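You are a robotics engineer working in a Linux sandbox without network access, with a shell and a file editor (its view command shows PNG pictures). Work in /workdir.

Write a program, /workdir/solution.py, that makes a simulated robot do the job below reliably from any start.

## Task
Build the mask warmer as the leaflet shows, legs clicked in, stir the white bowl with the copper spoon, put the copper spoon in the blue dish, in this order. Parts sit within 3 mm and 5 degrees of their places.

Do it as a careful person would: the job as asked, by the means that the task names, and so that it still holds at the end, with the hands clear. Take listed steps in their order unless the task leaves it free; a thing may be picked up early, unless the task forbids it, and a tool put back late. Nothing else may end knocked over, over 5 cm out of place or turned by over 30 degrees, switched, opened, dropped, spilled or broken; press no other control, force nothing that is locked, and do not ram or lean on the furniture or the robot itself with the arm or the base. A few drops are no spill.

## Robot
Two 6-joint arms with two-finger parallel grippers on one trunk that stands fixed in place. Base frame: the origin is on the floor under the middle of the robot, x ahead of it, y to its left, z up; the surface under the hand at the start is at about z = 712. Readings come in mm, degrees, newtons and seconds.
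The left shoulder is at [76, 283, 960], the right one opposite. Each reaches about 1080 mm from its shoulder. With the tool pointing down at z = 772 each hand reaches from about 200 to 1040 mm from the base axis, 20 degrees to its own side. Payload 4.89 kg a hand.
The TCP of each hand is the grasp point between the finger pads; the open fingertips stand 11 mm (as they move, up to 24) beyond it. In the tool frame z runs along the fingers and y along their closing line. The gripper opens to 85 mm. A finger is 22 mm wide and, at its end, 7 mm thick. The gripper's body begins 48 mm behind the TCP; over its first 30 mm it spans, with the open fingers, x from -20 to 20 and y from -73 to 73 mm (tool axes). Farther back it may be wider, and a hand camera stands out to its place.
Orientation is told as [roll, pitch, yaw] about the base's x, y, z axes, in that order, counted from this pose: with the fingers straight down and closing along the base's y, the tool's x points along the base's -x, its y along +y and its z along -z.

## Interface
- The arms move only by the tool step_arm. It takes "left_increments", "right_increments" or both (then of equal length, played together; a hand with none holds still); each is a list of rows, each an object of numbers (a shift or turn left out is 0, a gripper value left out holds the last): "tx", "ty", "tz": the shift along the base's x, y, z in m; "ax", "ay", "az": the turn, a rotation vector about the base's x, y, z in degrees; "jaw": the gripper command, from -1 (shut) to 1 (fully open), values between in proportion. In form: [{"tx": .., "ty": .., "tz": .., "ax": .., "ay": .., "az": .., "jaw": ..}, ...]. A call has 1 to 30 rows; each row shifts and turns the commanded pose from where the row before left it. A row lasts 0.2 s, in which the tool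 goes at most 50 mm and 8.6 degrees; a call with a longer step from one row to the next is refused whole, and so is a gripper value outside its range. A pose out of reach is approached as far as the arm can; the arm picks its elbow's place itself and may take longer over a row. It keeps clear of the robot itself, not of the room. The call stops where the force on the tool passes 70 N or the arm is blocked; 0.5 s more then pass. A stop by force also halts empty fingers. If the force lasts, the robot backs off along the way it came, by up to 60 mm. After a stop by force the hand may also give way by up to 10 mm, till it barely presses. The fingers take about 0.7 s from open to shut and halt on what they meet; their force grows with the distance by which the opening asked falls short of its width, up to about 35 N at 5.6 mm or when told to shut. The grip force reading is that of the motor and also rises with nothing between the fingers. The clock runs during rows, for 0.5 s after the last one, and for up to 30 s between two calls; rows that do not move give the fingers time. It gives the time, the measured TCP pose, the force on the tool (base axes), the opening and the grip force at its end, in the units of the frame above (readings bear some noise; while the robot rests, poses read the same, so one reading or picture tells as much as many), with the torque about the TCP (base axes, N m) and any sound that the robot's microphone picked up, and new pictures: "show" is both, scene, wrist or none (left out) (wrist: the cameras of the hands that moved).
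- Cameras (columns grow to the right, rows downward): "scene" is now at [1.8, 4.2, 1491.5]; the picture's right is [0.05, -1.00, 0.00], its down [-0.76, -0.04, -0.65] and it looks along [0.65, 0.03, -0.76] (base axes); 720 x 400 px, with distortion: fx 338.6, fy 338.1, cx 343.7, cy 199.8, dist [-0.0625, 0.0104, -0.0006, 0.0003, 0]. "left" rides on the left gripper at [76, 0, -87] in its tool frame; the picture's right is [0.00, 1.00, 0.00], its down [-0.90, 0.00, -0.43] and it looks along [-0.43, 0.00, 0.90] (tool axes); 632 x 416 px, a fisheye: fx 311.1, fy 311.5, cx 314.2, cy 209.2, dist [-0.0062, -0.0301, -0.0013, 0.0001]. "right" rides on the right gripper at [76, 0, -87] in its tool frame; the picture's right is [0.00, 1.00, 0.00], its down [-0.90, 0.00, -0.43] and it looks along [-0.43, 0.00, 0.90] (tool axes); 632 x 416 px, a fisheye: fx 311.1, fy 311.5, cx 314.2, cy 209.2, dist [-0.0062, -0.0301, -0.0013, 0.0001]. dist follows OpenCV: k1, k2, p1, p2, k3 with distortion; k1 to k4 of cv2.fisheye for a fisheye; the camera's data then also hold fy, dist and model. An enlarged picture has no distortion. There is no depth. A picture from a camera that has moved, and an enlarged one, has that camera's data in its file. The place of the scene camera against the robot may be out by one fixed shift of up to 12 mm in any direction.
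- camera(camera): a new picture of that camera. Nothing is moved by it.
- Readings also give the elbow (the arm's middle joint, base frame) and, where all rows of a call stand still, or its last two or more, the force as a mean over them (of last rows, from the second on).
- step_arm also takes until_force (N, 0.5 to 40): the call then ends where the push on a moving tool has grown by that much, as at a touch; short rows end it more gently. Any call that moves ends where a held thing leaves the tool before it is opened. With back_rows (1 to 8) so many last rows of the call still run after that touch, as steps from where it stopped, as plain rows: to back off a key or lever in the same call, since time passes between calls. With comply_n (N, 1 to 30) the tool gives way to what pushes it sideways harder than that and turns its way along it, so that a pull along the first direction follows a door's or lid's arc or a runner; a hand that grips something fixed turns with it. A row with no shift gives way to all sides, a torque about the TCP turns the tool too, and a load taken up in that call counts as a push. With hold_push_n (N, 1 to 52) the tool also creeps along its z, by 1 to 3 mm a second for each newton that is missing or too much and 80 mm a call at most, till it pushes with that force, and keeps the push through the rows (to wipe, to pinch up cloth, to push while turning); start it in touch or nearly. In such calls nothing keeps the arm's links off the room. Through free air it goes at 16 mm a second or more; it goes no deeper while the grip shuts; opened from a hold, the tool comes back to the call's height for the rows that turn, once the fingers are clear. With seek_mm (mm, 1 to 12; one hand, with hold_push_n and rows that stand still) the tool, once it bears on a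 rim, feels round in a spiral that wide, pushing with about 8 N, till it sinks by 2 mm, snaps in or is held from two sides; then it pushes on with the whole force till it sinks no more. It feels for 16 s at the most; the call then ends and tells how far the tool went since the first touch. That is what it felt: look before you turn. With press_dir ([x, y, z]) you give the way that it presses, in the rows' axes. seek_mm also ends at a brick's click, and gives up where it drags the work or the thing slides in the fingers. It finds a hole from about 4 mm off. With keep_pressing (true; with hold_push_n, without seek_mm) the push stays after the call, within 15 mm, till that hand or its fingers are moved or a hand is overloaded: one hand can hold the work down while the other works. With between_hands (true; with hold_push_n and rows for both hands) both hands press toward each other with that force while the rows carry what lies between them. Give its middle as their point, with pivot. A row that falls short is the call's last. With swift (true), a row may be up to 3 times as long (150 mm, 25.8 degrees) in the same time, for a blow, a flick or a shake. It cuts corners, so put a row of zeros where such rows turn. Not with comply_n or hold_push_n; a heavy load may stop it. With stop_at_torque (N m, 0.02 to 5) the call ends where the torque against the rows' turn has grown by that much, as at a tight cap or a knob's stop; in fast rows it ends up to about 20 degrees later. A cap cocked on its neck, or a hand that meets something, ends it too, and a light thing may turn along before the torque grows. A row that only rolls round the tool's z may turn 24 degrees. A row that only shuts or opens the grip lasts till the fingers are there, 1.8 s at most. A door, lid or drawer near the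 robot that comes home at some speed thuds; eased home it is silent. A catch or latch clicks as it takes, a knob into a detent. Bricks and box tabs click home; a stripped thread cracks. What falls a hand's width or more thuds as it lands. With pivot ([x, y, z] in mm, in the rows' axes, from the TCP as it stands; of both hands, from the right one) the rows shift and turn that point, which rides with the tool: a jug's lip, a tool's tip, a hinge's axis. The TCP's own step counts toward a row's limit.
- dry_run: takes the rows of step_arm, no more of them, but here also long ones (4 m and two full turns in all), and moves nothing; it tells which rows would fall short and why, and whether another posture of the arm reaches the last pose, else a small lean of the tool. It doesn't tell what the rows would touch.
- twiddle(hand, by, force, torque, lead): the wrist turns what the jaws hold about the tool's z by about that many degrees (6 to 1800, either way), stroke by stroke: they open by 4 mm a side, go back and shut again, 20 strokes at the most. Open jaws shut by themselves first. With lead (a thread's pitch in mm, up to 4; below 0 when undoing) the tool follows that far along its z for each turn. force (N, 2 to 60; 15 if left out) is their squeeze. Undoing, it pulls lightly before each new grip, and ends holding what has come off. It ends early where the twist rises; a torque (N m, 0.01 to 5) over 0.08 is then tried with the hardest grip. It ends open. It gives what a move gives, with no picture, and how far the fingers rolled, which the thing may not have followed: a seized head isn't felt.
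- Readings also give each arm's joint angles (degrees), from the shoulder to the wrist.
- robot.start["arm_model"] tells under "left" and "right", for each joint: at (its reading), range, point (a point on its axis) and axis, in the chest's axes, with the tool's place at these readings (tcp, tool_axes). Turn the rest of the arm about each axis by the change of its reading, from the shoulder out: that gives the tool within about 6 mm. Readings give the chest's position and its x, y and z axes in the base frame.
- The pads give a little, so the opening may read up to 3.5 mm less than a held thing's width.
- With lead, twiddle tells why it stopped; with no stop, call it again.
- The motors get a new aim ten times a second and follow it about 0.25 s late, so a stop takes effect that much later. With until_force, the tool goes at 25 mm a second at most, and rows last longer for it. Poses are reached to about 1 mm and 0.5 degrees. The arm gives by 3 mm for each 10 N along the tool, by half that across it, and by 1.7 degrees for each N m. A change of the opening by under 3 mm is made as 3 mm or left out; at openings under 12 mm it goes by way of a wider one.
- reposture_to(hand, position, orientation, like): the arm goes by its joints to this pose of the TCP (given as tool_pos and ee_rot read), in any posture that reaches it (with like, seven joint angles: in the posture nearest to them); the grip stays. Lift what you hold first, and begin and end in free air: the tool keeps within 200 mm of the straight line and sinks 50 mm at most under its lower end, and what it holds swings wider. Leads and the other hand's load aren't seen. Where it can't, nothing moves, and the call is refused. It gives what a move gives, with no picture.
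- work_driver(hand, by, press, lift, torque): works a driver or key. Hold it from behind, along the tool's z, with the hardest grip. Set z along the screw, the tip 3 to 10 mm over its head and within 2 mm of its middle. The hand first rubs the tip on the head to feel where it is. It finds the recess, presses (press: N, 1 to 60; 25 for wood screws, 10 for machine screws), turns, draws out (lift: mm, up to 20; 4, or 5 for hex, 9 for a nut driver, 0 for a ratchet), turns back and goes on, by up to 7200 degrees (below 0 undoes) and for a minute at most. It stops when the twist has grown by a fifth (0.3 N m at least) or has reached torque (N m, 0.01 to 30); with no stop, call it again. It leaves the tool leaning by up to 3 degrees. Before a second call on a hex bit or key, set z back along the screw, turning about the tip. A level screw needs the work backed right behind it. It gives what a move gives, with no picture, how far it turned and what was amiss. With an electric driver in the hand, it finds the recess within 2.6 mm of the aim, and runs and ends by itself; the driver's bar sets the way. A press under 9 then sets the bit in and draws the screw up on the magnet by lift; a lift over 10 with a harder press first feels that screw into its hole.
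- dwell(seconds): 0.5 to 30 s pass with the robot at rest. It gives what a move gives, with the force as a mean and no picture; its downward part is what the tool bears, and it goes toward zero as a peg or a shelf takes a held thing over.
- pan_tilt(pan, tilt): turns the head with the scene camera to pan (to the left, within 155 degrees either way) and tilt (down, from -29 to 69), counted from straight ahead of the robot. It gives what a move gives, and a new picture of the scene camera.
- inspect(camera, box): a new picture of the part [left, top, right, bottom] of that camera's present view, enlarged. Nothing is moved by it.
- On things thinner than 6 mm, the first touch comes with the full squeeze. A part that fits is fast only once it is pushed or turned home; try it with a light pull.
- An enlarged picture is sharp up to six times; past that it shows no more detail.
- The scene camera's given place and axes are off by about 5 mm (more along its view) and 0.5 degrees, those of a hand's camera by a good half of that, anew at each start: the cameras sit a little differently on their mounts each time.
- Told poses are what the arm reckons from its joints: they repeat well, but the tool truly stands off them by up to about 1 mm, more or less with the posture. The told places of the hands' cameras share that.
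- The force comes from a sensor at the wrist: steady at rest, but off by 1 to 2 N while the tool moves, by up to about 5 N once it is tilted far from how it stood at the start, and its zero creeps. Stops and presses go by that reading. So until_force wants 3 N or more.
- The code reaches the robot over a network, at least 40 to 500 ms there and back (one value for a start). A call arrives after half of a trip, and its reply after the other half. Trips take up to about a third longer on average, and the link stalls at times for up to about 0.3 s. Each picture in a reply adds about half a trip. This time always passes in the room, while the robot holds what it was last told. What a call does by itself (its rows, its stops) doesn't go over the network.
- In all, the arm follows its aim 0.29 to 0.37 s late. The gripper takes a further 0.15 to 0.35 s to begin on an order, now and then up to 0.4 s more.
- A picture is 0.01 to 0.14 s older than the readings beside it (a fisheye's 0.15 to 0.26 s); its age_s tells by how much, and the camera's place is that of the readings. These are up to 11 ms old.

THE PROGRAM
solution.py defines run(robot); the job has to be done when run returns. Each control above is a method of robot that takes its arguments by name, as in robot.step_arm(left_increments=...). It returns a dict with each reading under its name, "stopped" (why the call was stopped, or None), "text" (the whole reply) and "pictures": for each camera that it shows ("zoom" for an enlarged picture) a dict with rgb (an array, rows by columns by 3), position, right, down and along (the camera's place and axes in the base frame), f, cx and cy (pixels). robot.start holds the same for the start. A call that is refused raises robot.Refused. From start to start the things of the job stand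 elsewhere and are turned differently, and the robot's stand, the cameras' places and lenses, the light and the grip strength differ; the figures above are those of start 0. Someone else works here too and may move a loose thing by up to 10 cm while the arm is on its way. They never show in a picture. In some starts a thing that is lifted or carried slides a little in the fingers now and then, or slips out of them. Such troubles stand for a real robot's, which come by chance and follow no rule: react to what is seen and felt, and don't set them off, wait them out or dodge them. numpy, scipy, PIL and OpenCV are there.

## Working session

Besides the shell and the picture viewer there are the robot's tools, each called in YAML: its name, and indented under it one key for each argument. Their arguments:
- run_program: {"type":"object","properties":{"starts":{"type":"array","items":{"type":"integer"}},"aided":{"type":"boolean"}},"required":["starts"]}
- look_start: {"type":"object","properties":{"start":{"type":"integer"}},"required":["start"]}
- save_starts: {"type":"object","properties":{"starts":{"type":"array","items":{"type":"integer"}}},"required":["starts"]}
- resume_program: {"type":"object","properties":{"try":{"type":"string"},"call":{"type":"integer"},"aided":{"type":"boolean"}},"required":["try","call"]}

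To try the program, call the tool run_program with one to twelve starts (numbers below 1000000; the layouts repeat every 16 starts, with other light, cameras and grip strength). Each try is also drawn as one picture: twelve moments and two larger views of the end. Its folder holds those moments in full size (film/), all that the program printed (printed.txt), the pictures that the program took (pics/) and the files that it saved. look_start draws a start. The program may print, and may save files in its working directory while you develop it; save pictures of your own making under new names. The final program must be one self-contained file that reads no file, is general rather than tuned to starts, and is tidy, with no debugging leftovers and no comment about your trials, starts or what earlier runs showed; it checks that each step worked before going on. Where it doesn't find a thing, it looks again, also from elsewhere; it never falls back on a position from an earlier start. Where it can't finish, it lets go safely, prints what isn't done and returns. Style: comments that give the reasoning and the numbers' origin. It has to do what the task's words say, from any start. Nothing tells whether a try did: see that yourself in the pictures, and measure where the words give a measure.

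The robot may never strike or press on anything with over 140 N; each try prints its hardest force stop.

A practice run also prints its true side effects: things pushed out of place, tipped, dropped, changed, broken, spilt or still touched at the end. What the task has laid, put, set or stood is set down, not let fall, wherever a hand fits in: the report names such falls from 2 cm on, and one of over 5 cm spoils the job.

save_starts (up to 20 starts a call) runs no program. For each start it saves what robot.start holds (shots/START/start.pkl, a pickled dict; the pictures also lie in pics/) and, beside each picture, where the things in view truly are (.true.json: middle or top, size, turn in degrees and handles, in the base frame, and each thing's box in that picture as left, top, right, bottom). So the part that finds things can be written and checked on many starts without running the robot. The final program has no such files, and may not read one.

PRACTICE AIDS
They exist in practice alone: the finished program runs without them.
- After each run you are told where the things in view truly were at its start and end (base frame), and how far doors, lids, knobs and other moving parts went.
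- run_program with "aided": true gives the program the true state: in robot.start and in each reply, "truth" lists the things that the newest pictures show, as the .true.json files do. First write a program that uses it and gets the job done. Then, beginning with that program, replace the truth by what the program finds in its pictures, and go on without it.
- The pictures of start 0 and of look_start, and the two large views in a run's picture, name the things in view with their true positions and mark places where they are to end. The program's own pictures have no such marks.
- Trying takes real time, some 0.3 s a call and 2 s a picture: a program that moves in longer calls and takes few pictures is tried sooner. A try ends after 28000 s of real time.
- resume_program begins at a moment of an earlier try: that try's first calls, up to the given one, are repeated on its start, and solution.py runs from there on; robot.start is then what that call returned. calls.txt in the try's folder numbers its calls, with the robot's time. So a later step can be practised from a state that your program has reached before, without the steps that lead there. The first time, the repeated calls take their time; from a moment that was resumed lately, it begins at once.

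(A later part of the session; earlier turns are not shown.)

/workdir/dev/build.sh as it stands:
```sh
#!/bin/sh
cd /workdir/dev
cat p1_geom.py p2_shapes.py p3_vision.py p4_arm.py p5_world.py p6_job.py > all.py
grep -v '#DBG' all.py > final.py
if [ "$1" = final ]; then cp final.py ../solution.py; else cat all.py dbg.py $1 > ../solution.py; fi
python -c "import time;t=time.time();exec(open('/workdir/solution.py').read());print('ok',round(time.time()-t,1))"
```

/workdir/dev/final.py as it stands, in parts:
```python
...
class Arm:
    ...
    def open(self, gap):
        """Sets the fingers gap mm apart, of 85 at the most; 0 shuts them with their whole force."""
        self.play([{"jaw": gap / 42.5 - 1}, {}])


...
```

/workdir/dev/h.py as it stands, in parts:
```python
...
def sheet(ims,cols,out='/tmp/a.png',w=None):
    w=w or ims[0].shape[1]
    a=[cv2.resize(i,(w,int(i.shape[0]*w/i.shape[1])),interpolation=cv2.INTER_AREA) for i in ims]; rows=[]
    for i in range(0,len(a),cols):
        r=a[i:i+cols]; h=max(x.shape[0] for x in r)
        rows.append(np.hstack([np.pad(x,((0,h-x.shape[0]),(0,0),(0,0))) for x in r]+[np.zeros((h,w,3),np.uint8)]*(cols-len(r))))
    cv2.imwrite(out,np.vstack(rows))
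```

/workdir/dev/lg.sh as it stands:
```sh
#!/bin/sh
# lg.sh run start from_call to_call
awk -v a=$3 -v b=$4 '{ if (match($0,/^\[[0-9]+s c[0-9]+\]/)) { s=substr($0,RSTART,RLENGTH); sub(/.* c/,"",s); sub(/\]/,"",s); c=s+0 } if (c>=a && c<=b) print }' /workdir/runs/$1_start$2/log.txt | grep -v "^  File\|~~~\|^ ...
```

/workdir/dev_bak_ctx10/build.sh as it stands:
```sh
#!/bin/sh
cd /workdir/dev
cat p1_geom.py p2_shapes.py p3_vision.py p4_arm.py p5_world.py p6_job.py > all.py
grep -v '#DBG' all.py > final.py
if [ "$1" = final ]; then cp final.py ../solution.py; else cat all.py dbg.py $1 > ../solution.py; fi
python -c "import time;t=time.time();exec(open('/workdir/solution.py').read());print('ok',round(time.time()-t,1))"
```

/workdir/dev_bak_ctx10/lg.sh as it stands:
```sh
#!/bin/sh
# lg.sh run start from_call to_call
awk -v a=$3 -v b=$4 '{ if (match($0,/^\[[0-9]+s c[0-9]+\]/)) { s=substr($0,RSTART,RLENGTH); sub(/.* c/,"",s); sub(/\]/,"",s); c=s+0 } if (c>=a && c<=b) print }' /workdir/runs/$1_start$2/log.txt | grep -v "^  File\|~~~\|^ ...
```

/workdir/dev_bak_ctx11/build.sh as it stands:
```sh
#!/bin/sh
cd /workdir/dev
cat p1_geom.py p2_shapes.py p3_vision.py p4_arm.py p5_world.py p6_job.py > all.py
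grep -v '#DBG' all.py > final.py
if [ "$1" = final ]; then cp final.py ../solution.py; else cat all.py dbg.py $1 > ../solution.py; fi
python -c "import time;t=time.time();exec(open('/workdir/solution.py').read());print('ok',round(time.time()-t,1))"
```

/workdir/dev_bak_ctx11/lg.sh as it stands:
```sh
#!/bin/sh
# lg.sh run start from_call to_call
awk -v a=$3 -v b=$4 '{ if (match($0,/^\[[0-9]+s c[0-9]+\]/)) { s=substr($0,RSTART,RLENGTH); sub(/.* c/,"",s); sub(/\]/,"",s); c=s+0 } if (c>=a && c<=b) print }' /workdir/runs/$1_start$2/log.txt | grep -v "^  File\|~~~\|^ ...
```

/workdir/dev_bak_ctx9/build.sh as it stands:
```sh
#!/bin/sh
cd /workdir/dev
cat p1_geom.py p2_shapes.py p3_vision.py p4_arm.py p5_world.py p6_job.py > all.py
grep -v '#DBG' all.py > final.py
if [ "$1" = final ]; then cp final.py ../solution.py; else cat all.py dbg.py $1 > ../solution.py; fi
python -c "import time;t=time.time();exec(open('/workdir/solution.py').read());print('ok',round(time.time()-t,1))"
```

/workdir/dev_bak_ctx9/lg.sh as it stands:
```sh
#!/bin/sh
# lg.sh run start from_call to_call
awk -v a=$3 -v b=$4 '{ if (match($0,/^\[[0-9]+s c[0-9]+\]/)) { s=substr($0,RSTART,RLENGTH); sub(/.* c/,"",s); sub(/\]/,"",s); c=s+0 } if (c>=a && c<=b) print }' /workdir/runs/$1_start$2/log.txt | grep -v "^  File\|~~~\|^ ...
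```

```bash
cd /workdir/dev; grep -h "calibrate\|feel_table" ../runs/063_start177/log.txt ../runs/062_start168/log.txt; M=$(grep -h "calibrate" ../runs/063_start177/log.txt | sed 's/.*array(\(\[[^]]*\]\).*/\1/'); echo $M; python mkstage.py 063_start177 95 712.6 "$M" 9 "steps=job.steps; job.steps=lambda: steps()[:10]"; ./build.sh stage.py
```

```text
[47s c14] feel_table 712.6
[54s c16] #2 calibrate base ok (804.9,27.8,709.4 y45.1 t0.2) d=[ 0.6 -1.  -3.2] r=[-0.   0.2 -0.7] ag=0.82/355 col=1.00
[60s c18] #3 calibrate base ok (807.6,32.7,709.1 y45.1 t0.2) d=[ 1.3  0.4 -3.5] r=[-0.2 -0.  -0.7] ag=0.85/355 col=1.00
[66s c20] #4 calibrate base ok (802.5,35.8,709.9 y45.2 t0.1) d=[-0.6  0.1 -2.7] r=[-0.  -0.1 -0.7] ag=0.86/355 col=1.00
[66s c20] calibrate (array([ 3. , -1.6, -3.2,  0.1,  0.1,  0.1]), '(803.6,31.8,712.6 y45.1 t0.0)')
[60s c14] feel_table 711.7
[66s c16] #2 calibrate base ok (770.4,-2.2,711.4 y44.9 t0.1) d=[-0.3  0.2 -0.3] r=[-0.   0.1  0.7] ag=0.85/355 col=1.00
[74s c18] #3 calibrate base ok (766.3,-1.5,711.3 y44.9 t0.1) d=[ 0.4  0.7 -0.4] r=[-0.1 -0.   0.7] ag=0.85/355 col=1.00
[80s c20] #4 calibrate base ok (765.5,-5.3,711.2 y44.9 t0.1) d=[-0.8  0.7 -0.5] r=[ 0.  -0.1  0.7] ag=0.93/355 col=1.00
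[80s c20] calibrate (array([-1.6, -1.1, -0.1,  0.1, -0.1,  0. ]), '(767.9,-3.9,711.7 y44.9 t0.0)')
[54s c16] #2 calibrate base ok (804.9,27.8,709.4 y45.1 t0.2) d=[ 0.6 -1. -3.2] r=[-0. 0.2 -0.7] ag=0.82/355 col=1.00 [60s c18] #3 calibrate base ok (807.6,32.7,709.1 y45.1 t0.2) d=[ 1.3 0.4 -3.5] r=[-0.2 -0. -0.7] ag=0.85/355 col=1.00 [66s c20] #4 calibrate base ok (802.5,35.8,709.9 y45.2 t0.1) d=[-0.6 0.1 -2.7] r=[-0. -0.1 -0.7] ag=0.86/355 col=1.00 [ 3. , -1.6, -3.2, 0.1, 0.1, 0.1]Traceback (most recent call last):
  File "<string>", line 1, in <module>
    import time;t=time.time();exec(open('/workdir/solution.py').read());print('ok',round(time.time()-t,1))
                              ~~~~^^^^^^^^^^^^^^^^^^^^^^^^^^^^^^^^^^^^^
  File "<string>", line 1703
    job=Job(robot); job.table=712.6; job.mount_error=np.array([54s c16] #2 calibrate base ok (804.9,27.8,709.4 y45.1 t0.2) d=[ 0.6 -1.  -3.2] r=[-0.   0.2 -0.7] ag=0.82/355 col=1.00
                                                                ^
SyntaxError: invalid decimal literal
```

resume_program:
  try: "063_start177"
  call: 281

```text
start 177: the program crashed; ended at 620 s after 0 calls; force stops 0; side effects: none; picture: runs/064_start177/film.png
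truly, at the start (base frame, mm): red candle cup middle [525.0, 36.0, 727.0], turned 102.0 degrees; beeswax candle middle [658.0, 188.0, 732.0], turned -63.0 degrees; warming plate middle [999.0, 140.0, 721.0], turned 133.0 degrees; white bowl middle [614.0, -35.0, 744.0], turned -48.0 degrees; brass leg middle [920.0, 400.0, 765.0], turned -47.0 degrees; brass leg middle [883.0, 366.0, 765.0], turned -47.0 degrees; brass leg middle [847.0, 332.0, 765.0], turned -47.0 degrees; brass leg middle [810.0, 298.0, 765.0], turned -47.0 degrees; copper spoon middle [737.0, 166.0, 720.0], turned 45.0 degrees; blue dish top [555.0, -187.0, 715.0], turned -41.0 degrees; blue dish middle [555.0, -187.0, 719.0], turned -41.0 degrees; honey tin middle [418.0, -241.0, 722.0], turned -135.0 degrees; wrapped shea bar middle [482.0, -298.0, 722.0], turned -127.0 degrees; leg block middle [865.0, 349.0, 722.0], turned -137.0 degrees; flat oil bottle middle [548.0, -354.0, 721.0], turned -55.0 degrees
truly, at the end (base frame, mm): red candle cup middle [803.0, 31.0, 734.0], turned 114.0 degrees; beeswax candle middle [803.0, 31.0, 743.0], turned -63.0 degrees; warming plate middle [803.0, 33.0, 807.0], turned 135.0 degrees; white bowl middle [614.0, -35.0, 744.0], turned -48.0 degrees; brass leg middle [730.0, 31.0, 766.0], turned -70.0 degrees; brass leg middle [803.0, 105.0, 766.0], turned 20.0 degrees; brass leg middle [803.0, -42.0, 766.0], turned -78.0 degrees; brass leg middle [877.0, 32.0, 766.0], turned -63.0 degrees; copper spoon middle [737.0, 166.0, 720.0], turned 45.0 degrees; blue dish top [555.0, -187.0, 715.0], turned -41.0 degrees; blue dish middle [555.0, -187.0, 719.0], turned -41.0 degrees; warmer base middle [803.0, 31.0, 722.0], turned -135.0 degrees; pink gift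 box left back ear middle [306.0, -636.0, 713.0], turned to 0.0 degrees (shut 90.0, open 0.0); honey tin middle [418.0, -241.0, 722.0], turned -135.0 degrees; pink gift box left side middle [374.0, -569.0, 713.0], turned to 0.0 degrees (shut 90.0, open 0.0)
truly, parts that move: pink gift box left back ear turns from 90 (shut) to 0 (open) degrees: 0 at the start, 0 to 0 on the way, 0 at the end; pink gift box left side turns from 90 (shut) to 0 (open) degrees: 0 at the start, 0 to 0 on the way, 0 at the end
Traceback (most recent call last):
  File "solution.py", line 1703
    job=Job(robot); job.table=712.6; job.mount_error=np.array([54s c16] #2 calibrate base ok (804.9,27.8,709.4 y45.1 t0.2) d=[ 0.6 -1.  -3.2] r=[-0.   0.2 -0.7] ag=0.82/355 col=1.00
                                                                ^
SyntaxError: invalid decimal literal
```

```bash
cd /workdir/dev; python mkstage.py 063_start177 95 712.6 "[3,-1.6,-3.2,.1,.1,.1]" 9 "steps=job.steps; job.steps=lambda: steps()[:10]"; ./build.sh stage.py
```

```text
ok 0.3
```

resume_program:
  try: "063_start177"
  call: 281

```text
start 177: the program ran to its end; ended at 719 s after 48 calls; force stops 0; side effects: none; picture: runs/065_start177/film.png
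truly, at the start (base frame, mm): red candle cup middle [525.0, 36.0, 727.0], turned 102.0 degrees; beeswax candle middle [658.0, 188.0, 732.0], turned -63.0 degrees; warming plate middle [999.0, 140.0, 721.0], turned 133.0 degrees; white bowl middle [614.0, -35.0, 744.0], turned -48.0 degrees; brass leg middle [920.0, 400.0, 765.0], turned -47.0 degrees; brass leg middle [883.0, 366.0, 765.0], turned -47.0 degrees; brass leg middle [847.0, 332.0, 765.0], turned -47.0 degrees; brass leg middle [810.0, 298.0, 765.0], turned -47.0 degrees; copper spoon middle [737.0, 166.0, 720.0], turned 45.0 degrees; blue dish top [555.0, -187.0, 715.0], turned -41.0 degrees; blue dish middle [555.0, -187.0, 719.0], turned -41.0 degrees; honey tin middle [418.0, -241.0, 722.0], turned -135.0 degrees; wrapped shea bar middle [482.0, -298.0, 722.0], turned -127.0 degrees; leg block middle [865.0, 349.0, 722.0], turned -137.0 degrees; flat oil bottle middle [548.0, -354.0, 721.0], turned -55.0 degrees
truly, at the end (base frame, mm): red candle cup middle [803.0, 31.0, 734.0], turned 114.0 degrees; beeswax candle middle [803.0, 31.0, 743.0], turned -63.0 degrees; warming plate middle [803.0, 33.0, 807.0], turned 135.0 degrees; white bowl middle [802.0, 32.0, 835.0], turned -44.0 degrees; brass leg middle [730.0, 31.0, 766.0], turned -70.0 degrees; brass leg middle [803.0, 105.0, 766.0], turned 20.0 degrees; brass leg middle [803.0, -42.0, 766.0], turned -78.0 degrees; copper spoon middle [737.0, 166.0, 720.0], turned 45.0 degrees; blue dish top [555.0, -187.0, 715.0], turned -41.0 degrees; pink gift box left back ear middle [306.0, -636.0, 713.0], turned to 0.0 degrees (shut 90.0, open 0.0); pink gift box left side middle [374.0, -569.0, 713.0], turned to 0.0 degrees (shut 90.0, open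 0.0)
truly, parts that move: pink gift box left back ear turns from 90 (shut) to 0 (open) degrees: 0 at the start, 0 to 0 on the way, 0 at the end; pink gift box left side turns from 90 (shut) to 0 (open) degrees: 0 at the start, 0 to 0 on the way, 0 at the end; pink gift box inner wall turns from 90 (shut) to 0 (open) degrees: 0 at the start, 0 to 0 on the way, 0 at the end
cpu 11 ['[640s c14] the bowl has slid down in the fingers'] | The job is done.
```

```bash
cd /workdir/dev; ./lg.sh 065 177 0 60 200 | grep -v ranked
```

```text
[624s c5] #1 spot bowl ok (614.7,-34.3,712.6 y-4.1 t0.0) d=[ 0. -0.3 0. ] r=[ 0. 0. -4.1] ag=0.97/182 col=0.88
[624s c5] pick ('bowl', '(614.7,-34.3,712.6 y-0.9 t0.0)', ([-19., 569., 4.]), [[-0.06, -0.22, -0.97], [14.6, 54.49, 54.06]], 'camx', np.float64(-1.0))
[630s c8] #2 confirm bowl ok (615.4,-34.8,712.6 y-5.9 t0.0) d=[ 0.7 -0.5 0. ] r=[ 0. 0. -5.1] ag=0.77/153 col=0.63
[635s c10] creep (False, ([-0.3, 0.7, -0.4]), [-0.1, -1.2, 1.0], '')
[635s c11] #3 pick bowl ok (615.3,-35.1,712.6 y-2.6 t0.0) d=[-0.1 -0.3 0. ] r=[ 0. 0. -1.8] ag=0.83/127 col=0.34
[637s c12] [630.6, 20.1, 766.3] w 6.6 g 24.1 F [-0.9, -1.4, 0.6] []
[640s c14] #4 check_load bowl ok (618.8,-35.7,735.0 y1.2 t1.1) d=[ 3. -1. -6.9] r=[-0.5 -1. 2.1] ag=0.76/118 col=0.47
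 in hand bowl [ 3. -1. -6.9] [ 0.3 -1.5 -1.8] w 6.2 slide 7.2
[640s c14] TROUBLE the bowl has slid down in the fingers
[645s c15] creep (True, ([ 0.2, -0.2, 4.1]), [-0.6, -1.3, -1.9], '(618.9,-35.9,709.1 y1.2 t1.0)')
Trouble (set the bowl in the ring): the bowl has slid down in the fingers
[661s c23] #5 borne_out bowl ok (617.2,-34.5,712.6 y-6.0 t0.0) d=[-0.6 -0.9 0. ] r=[ 0. 0. -4.] ag=0.93/185 col=0.96
[661s c23] #6 borne_out bowl ok (617.1,-34.9,711.3 y-0.0 t0.2) d=[-1.2 -1.2 -0.4] r=[ 0. -0. -0.] ag=0.92/185 col=0.94
[670s c27] #7 borne_out bowl ok (618.0,-34.2,712.6 y-5.3 t0.0) d=[ 0.1 -0.6 0. ] r=[ 0. 0. -3.4] ag=0.78/360 col=0.87
[670s c27] #8 borne_out bowl ok (617.1,-33.0,713.5 y-8.2 t1.7) d=[-1.1 0.7 1.9] r=[ 1.5 0.4 -8.2] ag=0.86/359 col=0.89
[670s c27] seek ('bowl', '(618.0,-34.2,712.6 y-5.3 t0.0)')
[670s c27] pick ('bowl', '(618.0,-34.2,712.6 y-5.3 t0.0)', ([-37., 624., 2.]), [[0.11, 0.19, -0.97], [-28.21, -48.86, 54.06]], 'camx', np.float64(-0.9))
[677s c30] #9 confirm bowl ok (618.3,-34.5,712.6 y-5.9 t0.0) d=[ 0.2 -0.3 0. ] r=[ 0. 0. -0.6] ag=0.97/152 col=0.78
[682s c32] creep (False, ([ 0.6, -0.2, 0.3]), [1.0, -1.5, 0.9], '')
[682s c33] #10 pick bowl ok (618.4,-34.6,712.6 y-5.3 t0.0) d=[ 0.1 -0.1 0. ] r=[ 0. 0. -0.] ag=0.88/128 col=0.65
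[684s c34] [586.3, -80.6, 767.0] w 6.6 g 23.9 F [-0.4, -1.0, 0.4] []
[686s c36] #11 check_load bowl ok (619.2,-34.9,742.2 y-6.8 t1.0) d=[ 0.8 -0.7 -0.3] r=[ 0.6 0.8 -1.5] ag=0.83/115 col=0.69
 in hand bowl [ 0.8 -0.7 -0.3] [-0.1 0.6 1.6] w 6.6 slide 0.6
[686s c36] bring [-26. 740. -3.]
[694s c38] #12 confirm plate ok (803.3,32.4,798.6 y45.4 t0.0) d=[-0.8 -0.6 0. ] r=[0. 0. 0.2] ag=0.78/188 col=1.00
[694s c39] #13 check_load bowl ok (803.7,33.2,831.8 y0.7 t2.6) d=[-0.2 0.7 -0.4] r=[1.9 1.3 0.8] ag=0.84/114 col=0.74
 in hand bowl [-0.2 0.7 -0.4] [-1. 2.2 -0.4] w 6.6 slide 2.2
[698s c40] line_up [ 0. 0. 19.2]
[701s c41] creep (True, ([ 0. , -0.6, 3.5]), [-0.2, -2.6, -1.7], '(803.2,32.1,804.3 y0.6 t0.2)')
[710s c46] #14 check_seated bowl ok (803.1,32.8,803.2 y0.4 t0.3) d=[-0.2 0.5 -0.4] r=[ 0.3 0.1 -0. ] ag=0.95/178 col=0.82
[710s c46] #15 confirm plate ok (804.4,33.0,798.6 y45.2 t0.0) d=[1.1 0.7 0. ] r=[ 0. 0. -0.2] ag=0.82/177 col=1.00
The job is done.
```

```bash
cd /workdir/dev; python mkstage.py 062_start168 57 711.7 "[-1.6,-1.1,-0.1,.1,-.1,0]" 9 "steps=job.steps; job.steps=lambda: steps()[:10]"; ./build.sh stage.py
```

```text
ok 0.3
```

resume_program:
  try: "062_start168"
  call: 198

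```text
start 168: the program ran to its end; ended at 569 s after 27 calls; force stops 0; side effects: none; picture: runs/066_start168/film.png
truly, at the start (base frame, mm): red candle cup middle [549.0, -94.0, 727.0], turned 27.0 degrees; beeswax candle middle [464.0, -51.0, 732.0], turned 40.0 degrees; warming plate middle [997.0, 149.0, 721.0], turned 74.0 degrees; white bowl middle [685.0, -172.0, 744.0], turned 158.0 degrees; brass leg middle [921.0, 298.0, 765.0], turned -38.0 degrees; brass leg middle [891.0, 258.0, 765.0], turned -38.0 degrees; brass leg middle [860.0, 219.0, 765.0], turned -38.0 degrees; brass leg middle [829.0, 179.0, 765.0], turned -38.0 degrees; copper spoon middle [627.0, 135.0, 720.0], turned 41.0 degrees; blue dish top [553.0, -272.0, 715.0], turned -52.0 degrees; blue dish middle [553.0, -272.0, 719.0], turned -52.0 degrees; wrapped shea bar middle [446.0, -333.0, 722.0], turned -127.0 degrees; honey tin middle [383.0, -276.0, 722.0], turned -135.0 degrees; flat oil bottle middle [512.0, -389.0, 721.0], turned -55.0 degrees; pink gift box inner wall middle [366.0, -420.0, 713.0], turned to 0.0 degrees (shut 90.0, open 0.0); leg block middle [875.0, 238.0, 722.0], turned -128.0 degrees
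truly, at the end (base frame, mm): red candle cup middle [768.0, -4.0, 734.0], turned 42.0 degrees; beeswax candle middle [767.0, -3.0, 743.0], turned 62.0 degrees; warming plate middle [768.0, -4.0, 807.0], turned 45.0 degrees; white bowl middle [768.0, -2.0, 835.0], turned 178.0 degrees; brass leg middle [695.0, -4.0, 766.0], turned -76.0 degrees; brass leg middle [768.0, 69.0, 766.0], turned -61.0 degrees; brass leg middle [768.0, -78.0, 766.0], turned -77.0 degrees; copper spoon middle [627.0, 135.0, 720.0], turned 41.0 degrees; blue dish top [553.0, -272.0, 715.0], turned -52.0 degrees; pink gift box left side middle [338.0, -605.0, 713.0], turned to 0.0 degrees (shut 90.0, open 0.0); pink gift box left back ear middle [271.0, -672.0, 713.0], turned to 0.0 degrees (shut 90.0, open 0.0)
truly, parts that move: pink gift box inner wall turns from 90 (shut) to 0 (open) degrees: 0 at the start, 0 to 0 on the way, 0 at the end; pink gift box left side turns from 90 (shut) to 0 (open) degrees: 0 at the start, 0 to 0 on the way, 0 at the end; pink gift box left back ear turns from 90 (shut) to 0 (open) degrees: 0 at the start, 0 to 0 on the way, 0 at the end
cpu 4 [] | The job is done.
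```

```bash
cd /workdir/dev; ./lg.sh 066 168 0 60 200 | grep -v "ranked\|borne"; python - <<'E'
exec(open('h.py').read())
sheet([cv2.imread(f'/workdir/runs/066_start168/ov{n:03d}.jpg') for n in (3,4)],2)
E
```

```text
[510s c5] #1 spot bowl ok (686.0,-171.2,711.7 y-0.6 t0.0) d=[0.1 0.1 0. ] r=[ 0. 0. -0.6] ag=0.95/185 col=0.12
[510s c5] pick ('bowl', '(686.0,-171.2,711.7 y-0.7 t0.0)', ([-42., 754., -4.]), [[0.16, 0.16, -0.97], [-39.89, -39.89, 54.06]], 'camx', np.float64(-0.7))
[518s c8] #2 confirm bowl ok (684.9,-171.7,711.7 y-2.1 t0.0) d=[-1.1 -0.5 0. ] r=[ 0. 0. -1.4] ag=0.93/152 col=0.59
[525s c10] creep (False, ([ 0.1, -0.2, 0.1]), [-0.1, 0.3, 0.7], '')
[525s c11] #3 pick bowl ok (685.1,-171.8,711.7 y-0.7 t0.0) d=[ 0.2 -0.2 0. ] r=[0. 0. 0.] ag=0.95/127 col=0.59
[527s c12] [644.7, -211.2, 766.1] w 8.0 g 44.1 F [0.2, 0.3, 0.6] []
[530s c14] #4 check_load bowl ok (684.6,-171.8,741.4 y-0.7 t0.6) d=[-0.1 -0.2 0.3] r=[ 0.5 -0.5 -0. ] ag=0.93/116 col=0.69
 in hand bowl [-0.1 -0.2 0.3] [-0.7 0. 0. ] w 8.0 slide 0.8
[530s c14] bring [-29. 735. -1.]
[538s c16] #5 confirm plate ok (768.1,-3.8,797.7 y45.3 t0.0) d=[-0.4 -0.3 0. ] r=[0. 0. 0.3] ag=0.86/182 col=1.00
[538s c17] #6 check_load bowl ok (768.1,-4.7,826.2 y14.6 t1.8) d=[-0.8 -1.3 -5.1] r=[-1.7 1.3 -0.1] ag=0.86/118 col=0.74
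 in hand bowl [-0.8 -1.3 -5.1] [2.1 0.2 0.1] w 7.6 slide 3.2
[545s c19] line_up [-0.4 0.6 18.8]
[548s c20] creep (True, ([ 0.5, -0.2, 4.1]), [-0.2, -0.4, -1.9], '(768.3,-3.4,803.8 y15.3 t0.5)')
[557s c25] #7 check_seated bowl ok (768.8,-1.7,802.3 y15.3 t0.3) d=[ 0.7 2.1 -0.4] r=[ 0.2 -0.2 -0. ] ag=0.95/182 col=0.71
[557s c25] #8 confirm plate ok (768.8,-3.1,797.7 y45.0 t0.0) d=[0.7 0.7 0. ] r=[ 0. 0. -0.3] ag=0.81/177 col=1.00
The job is done.
```

View /tmp/a.png

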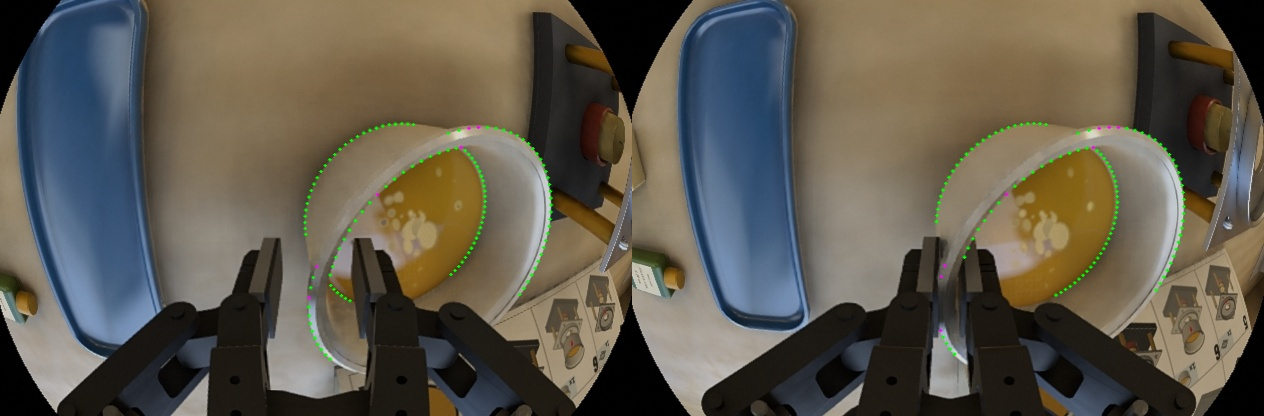

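```bash
cd /workdir/dev; ./build.sh; cp -r /workdir/dev /workdir/dev_bak_ctx12
```

```text
ok 0.3
```

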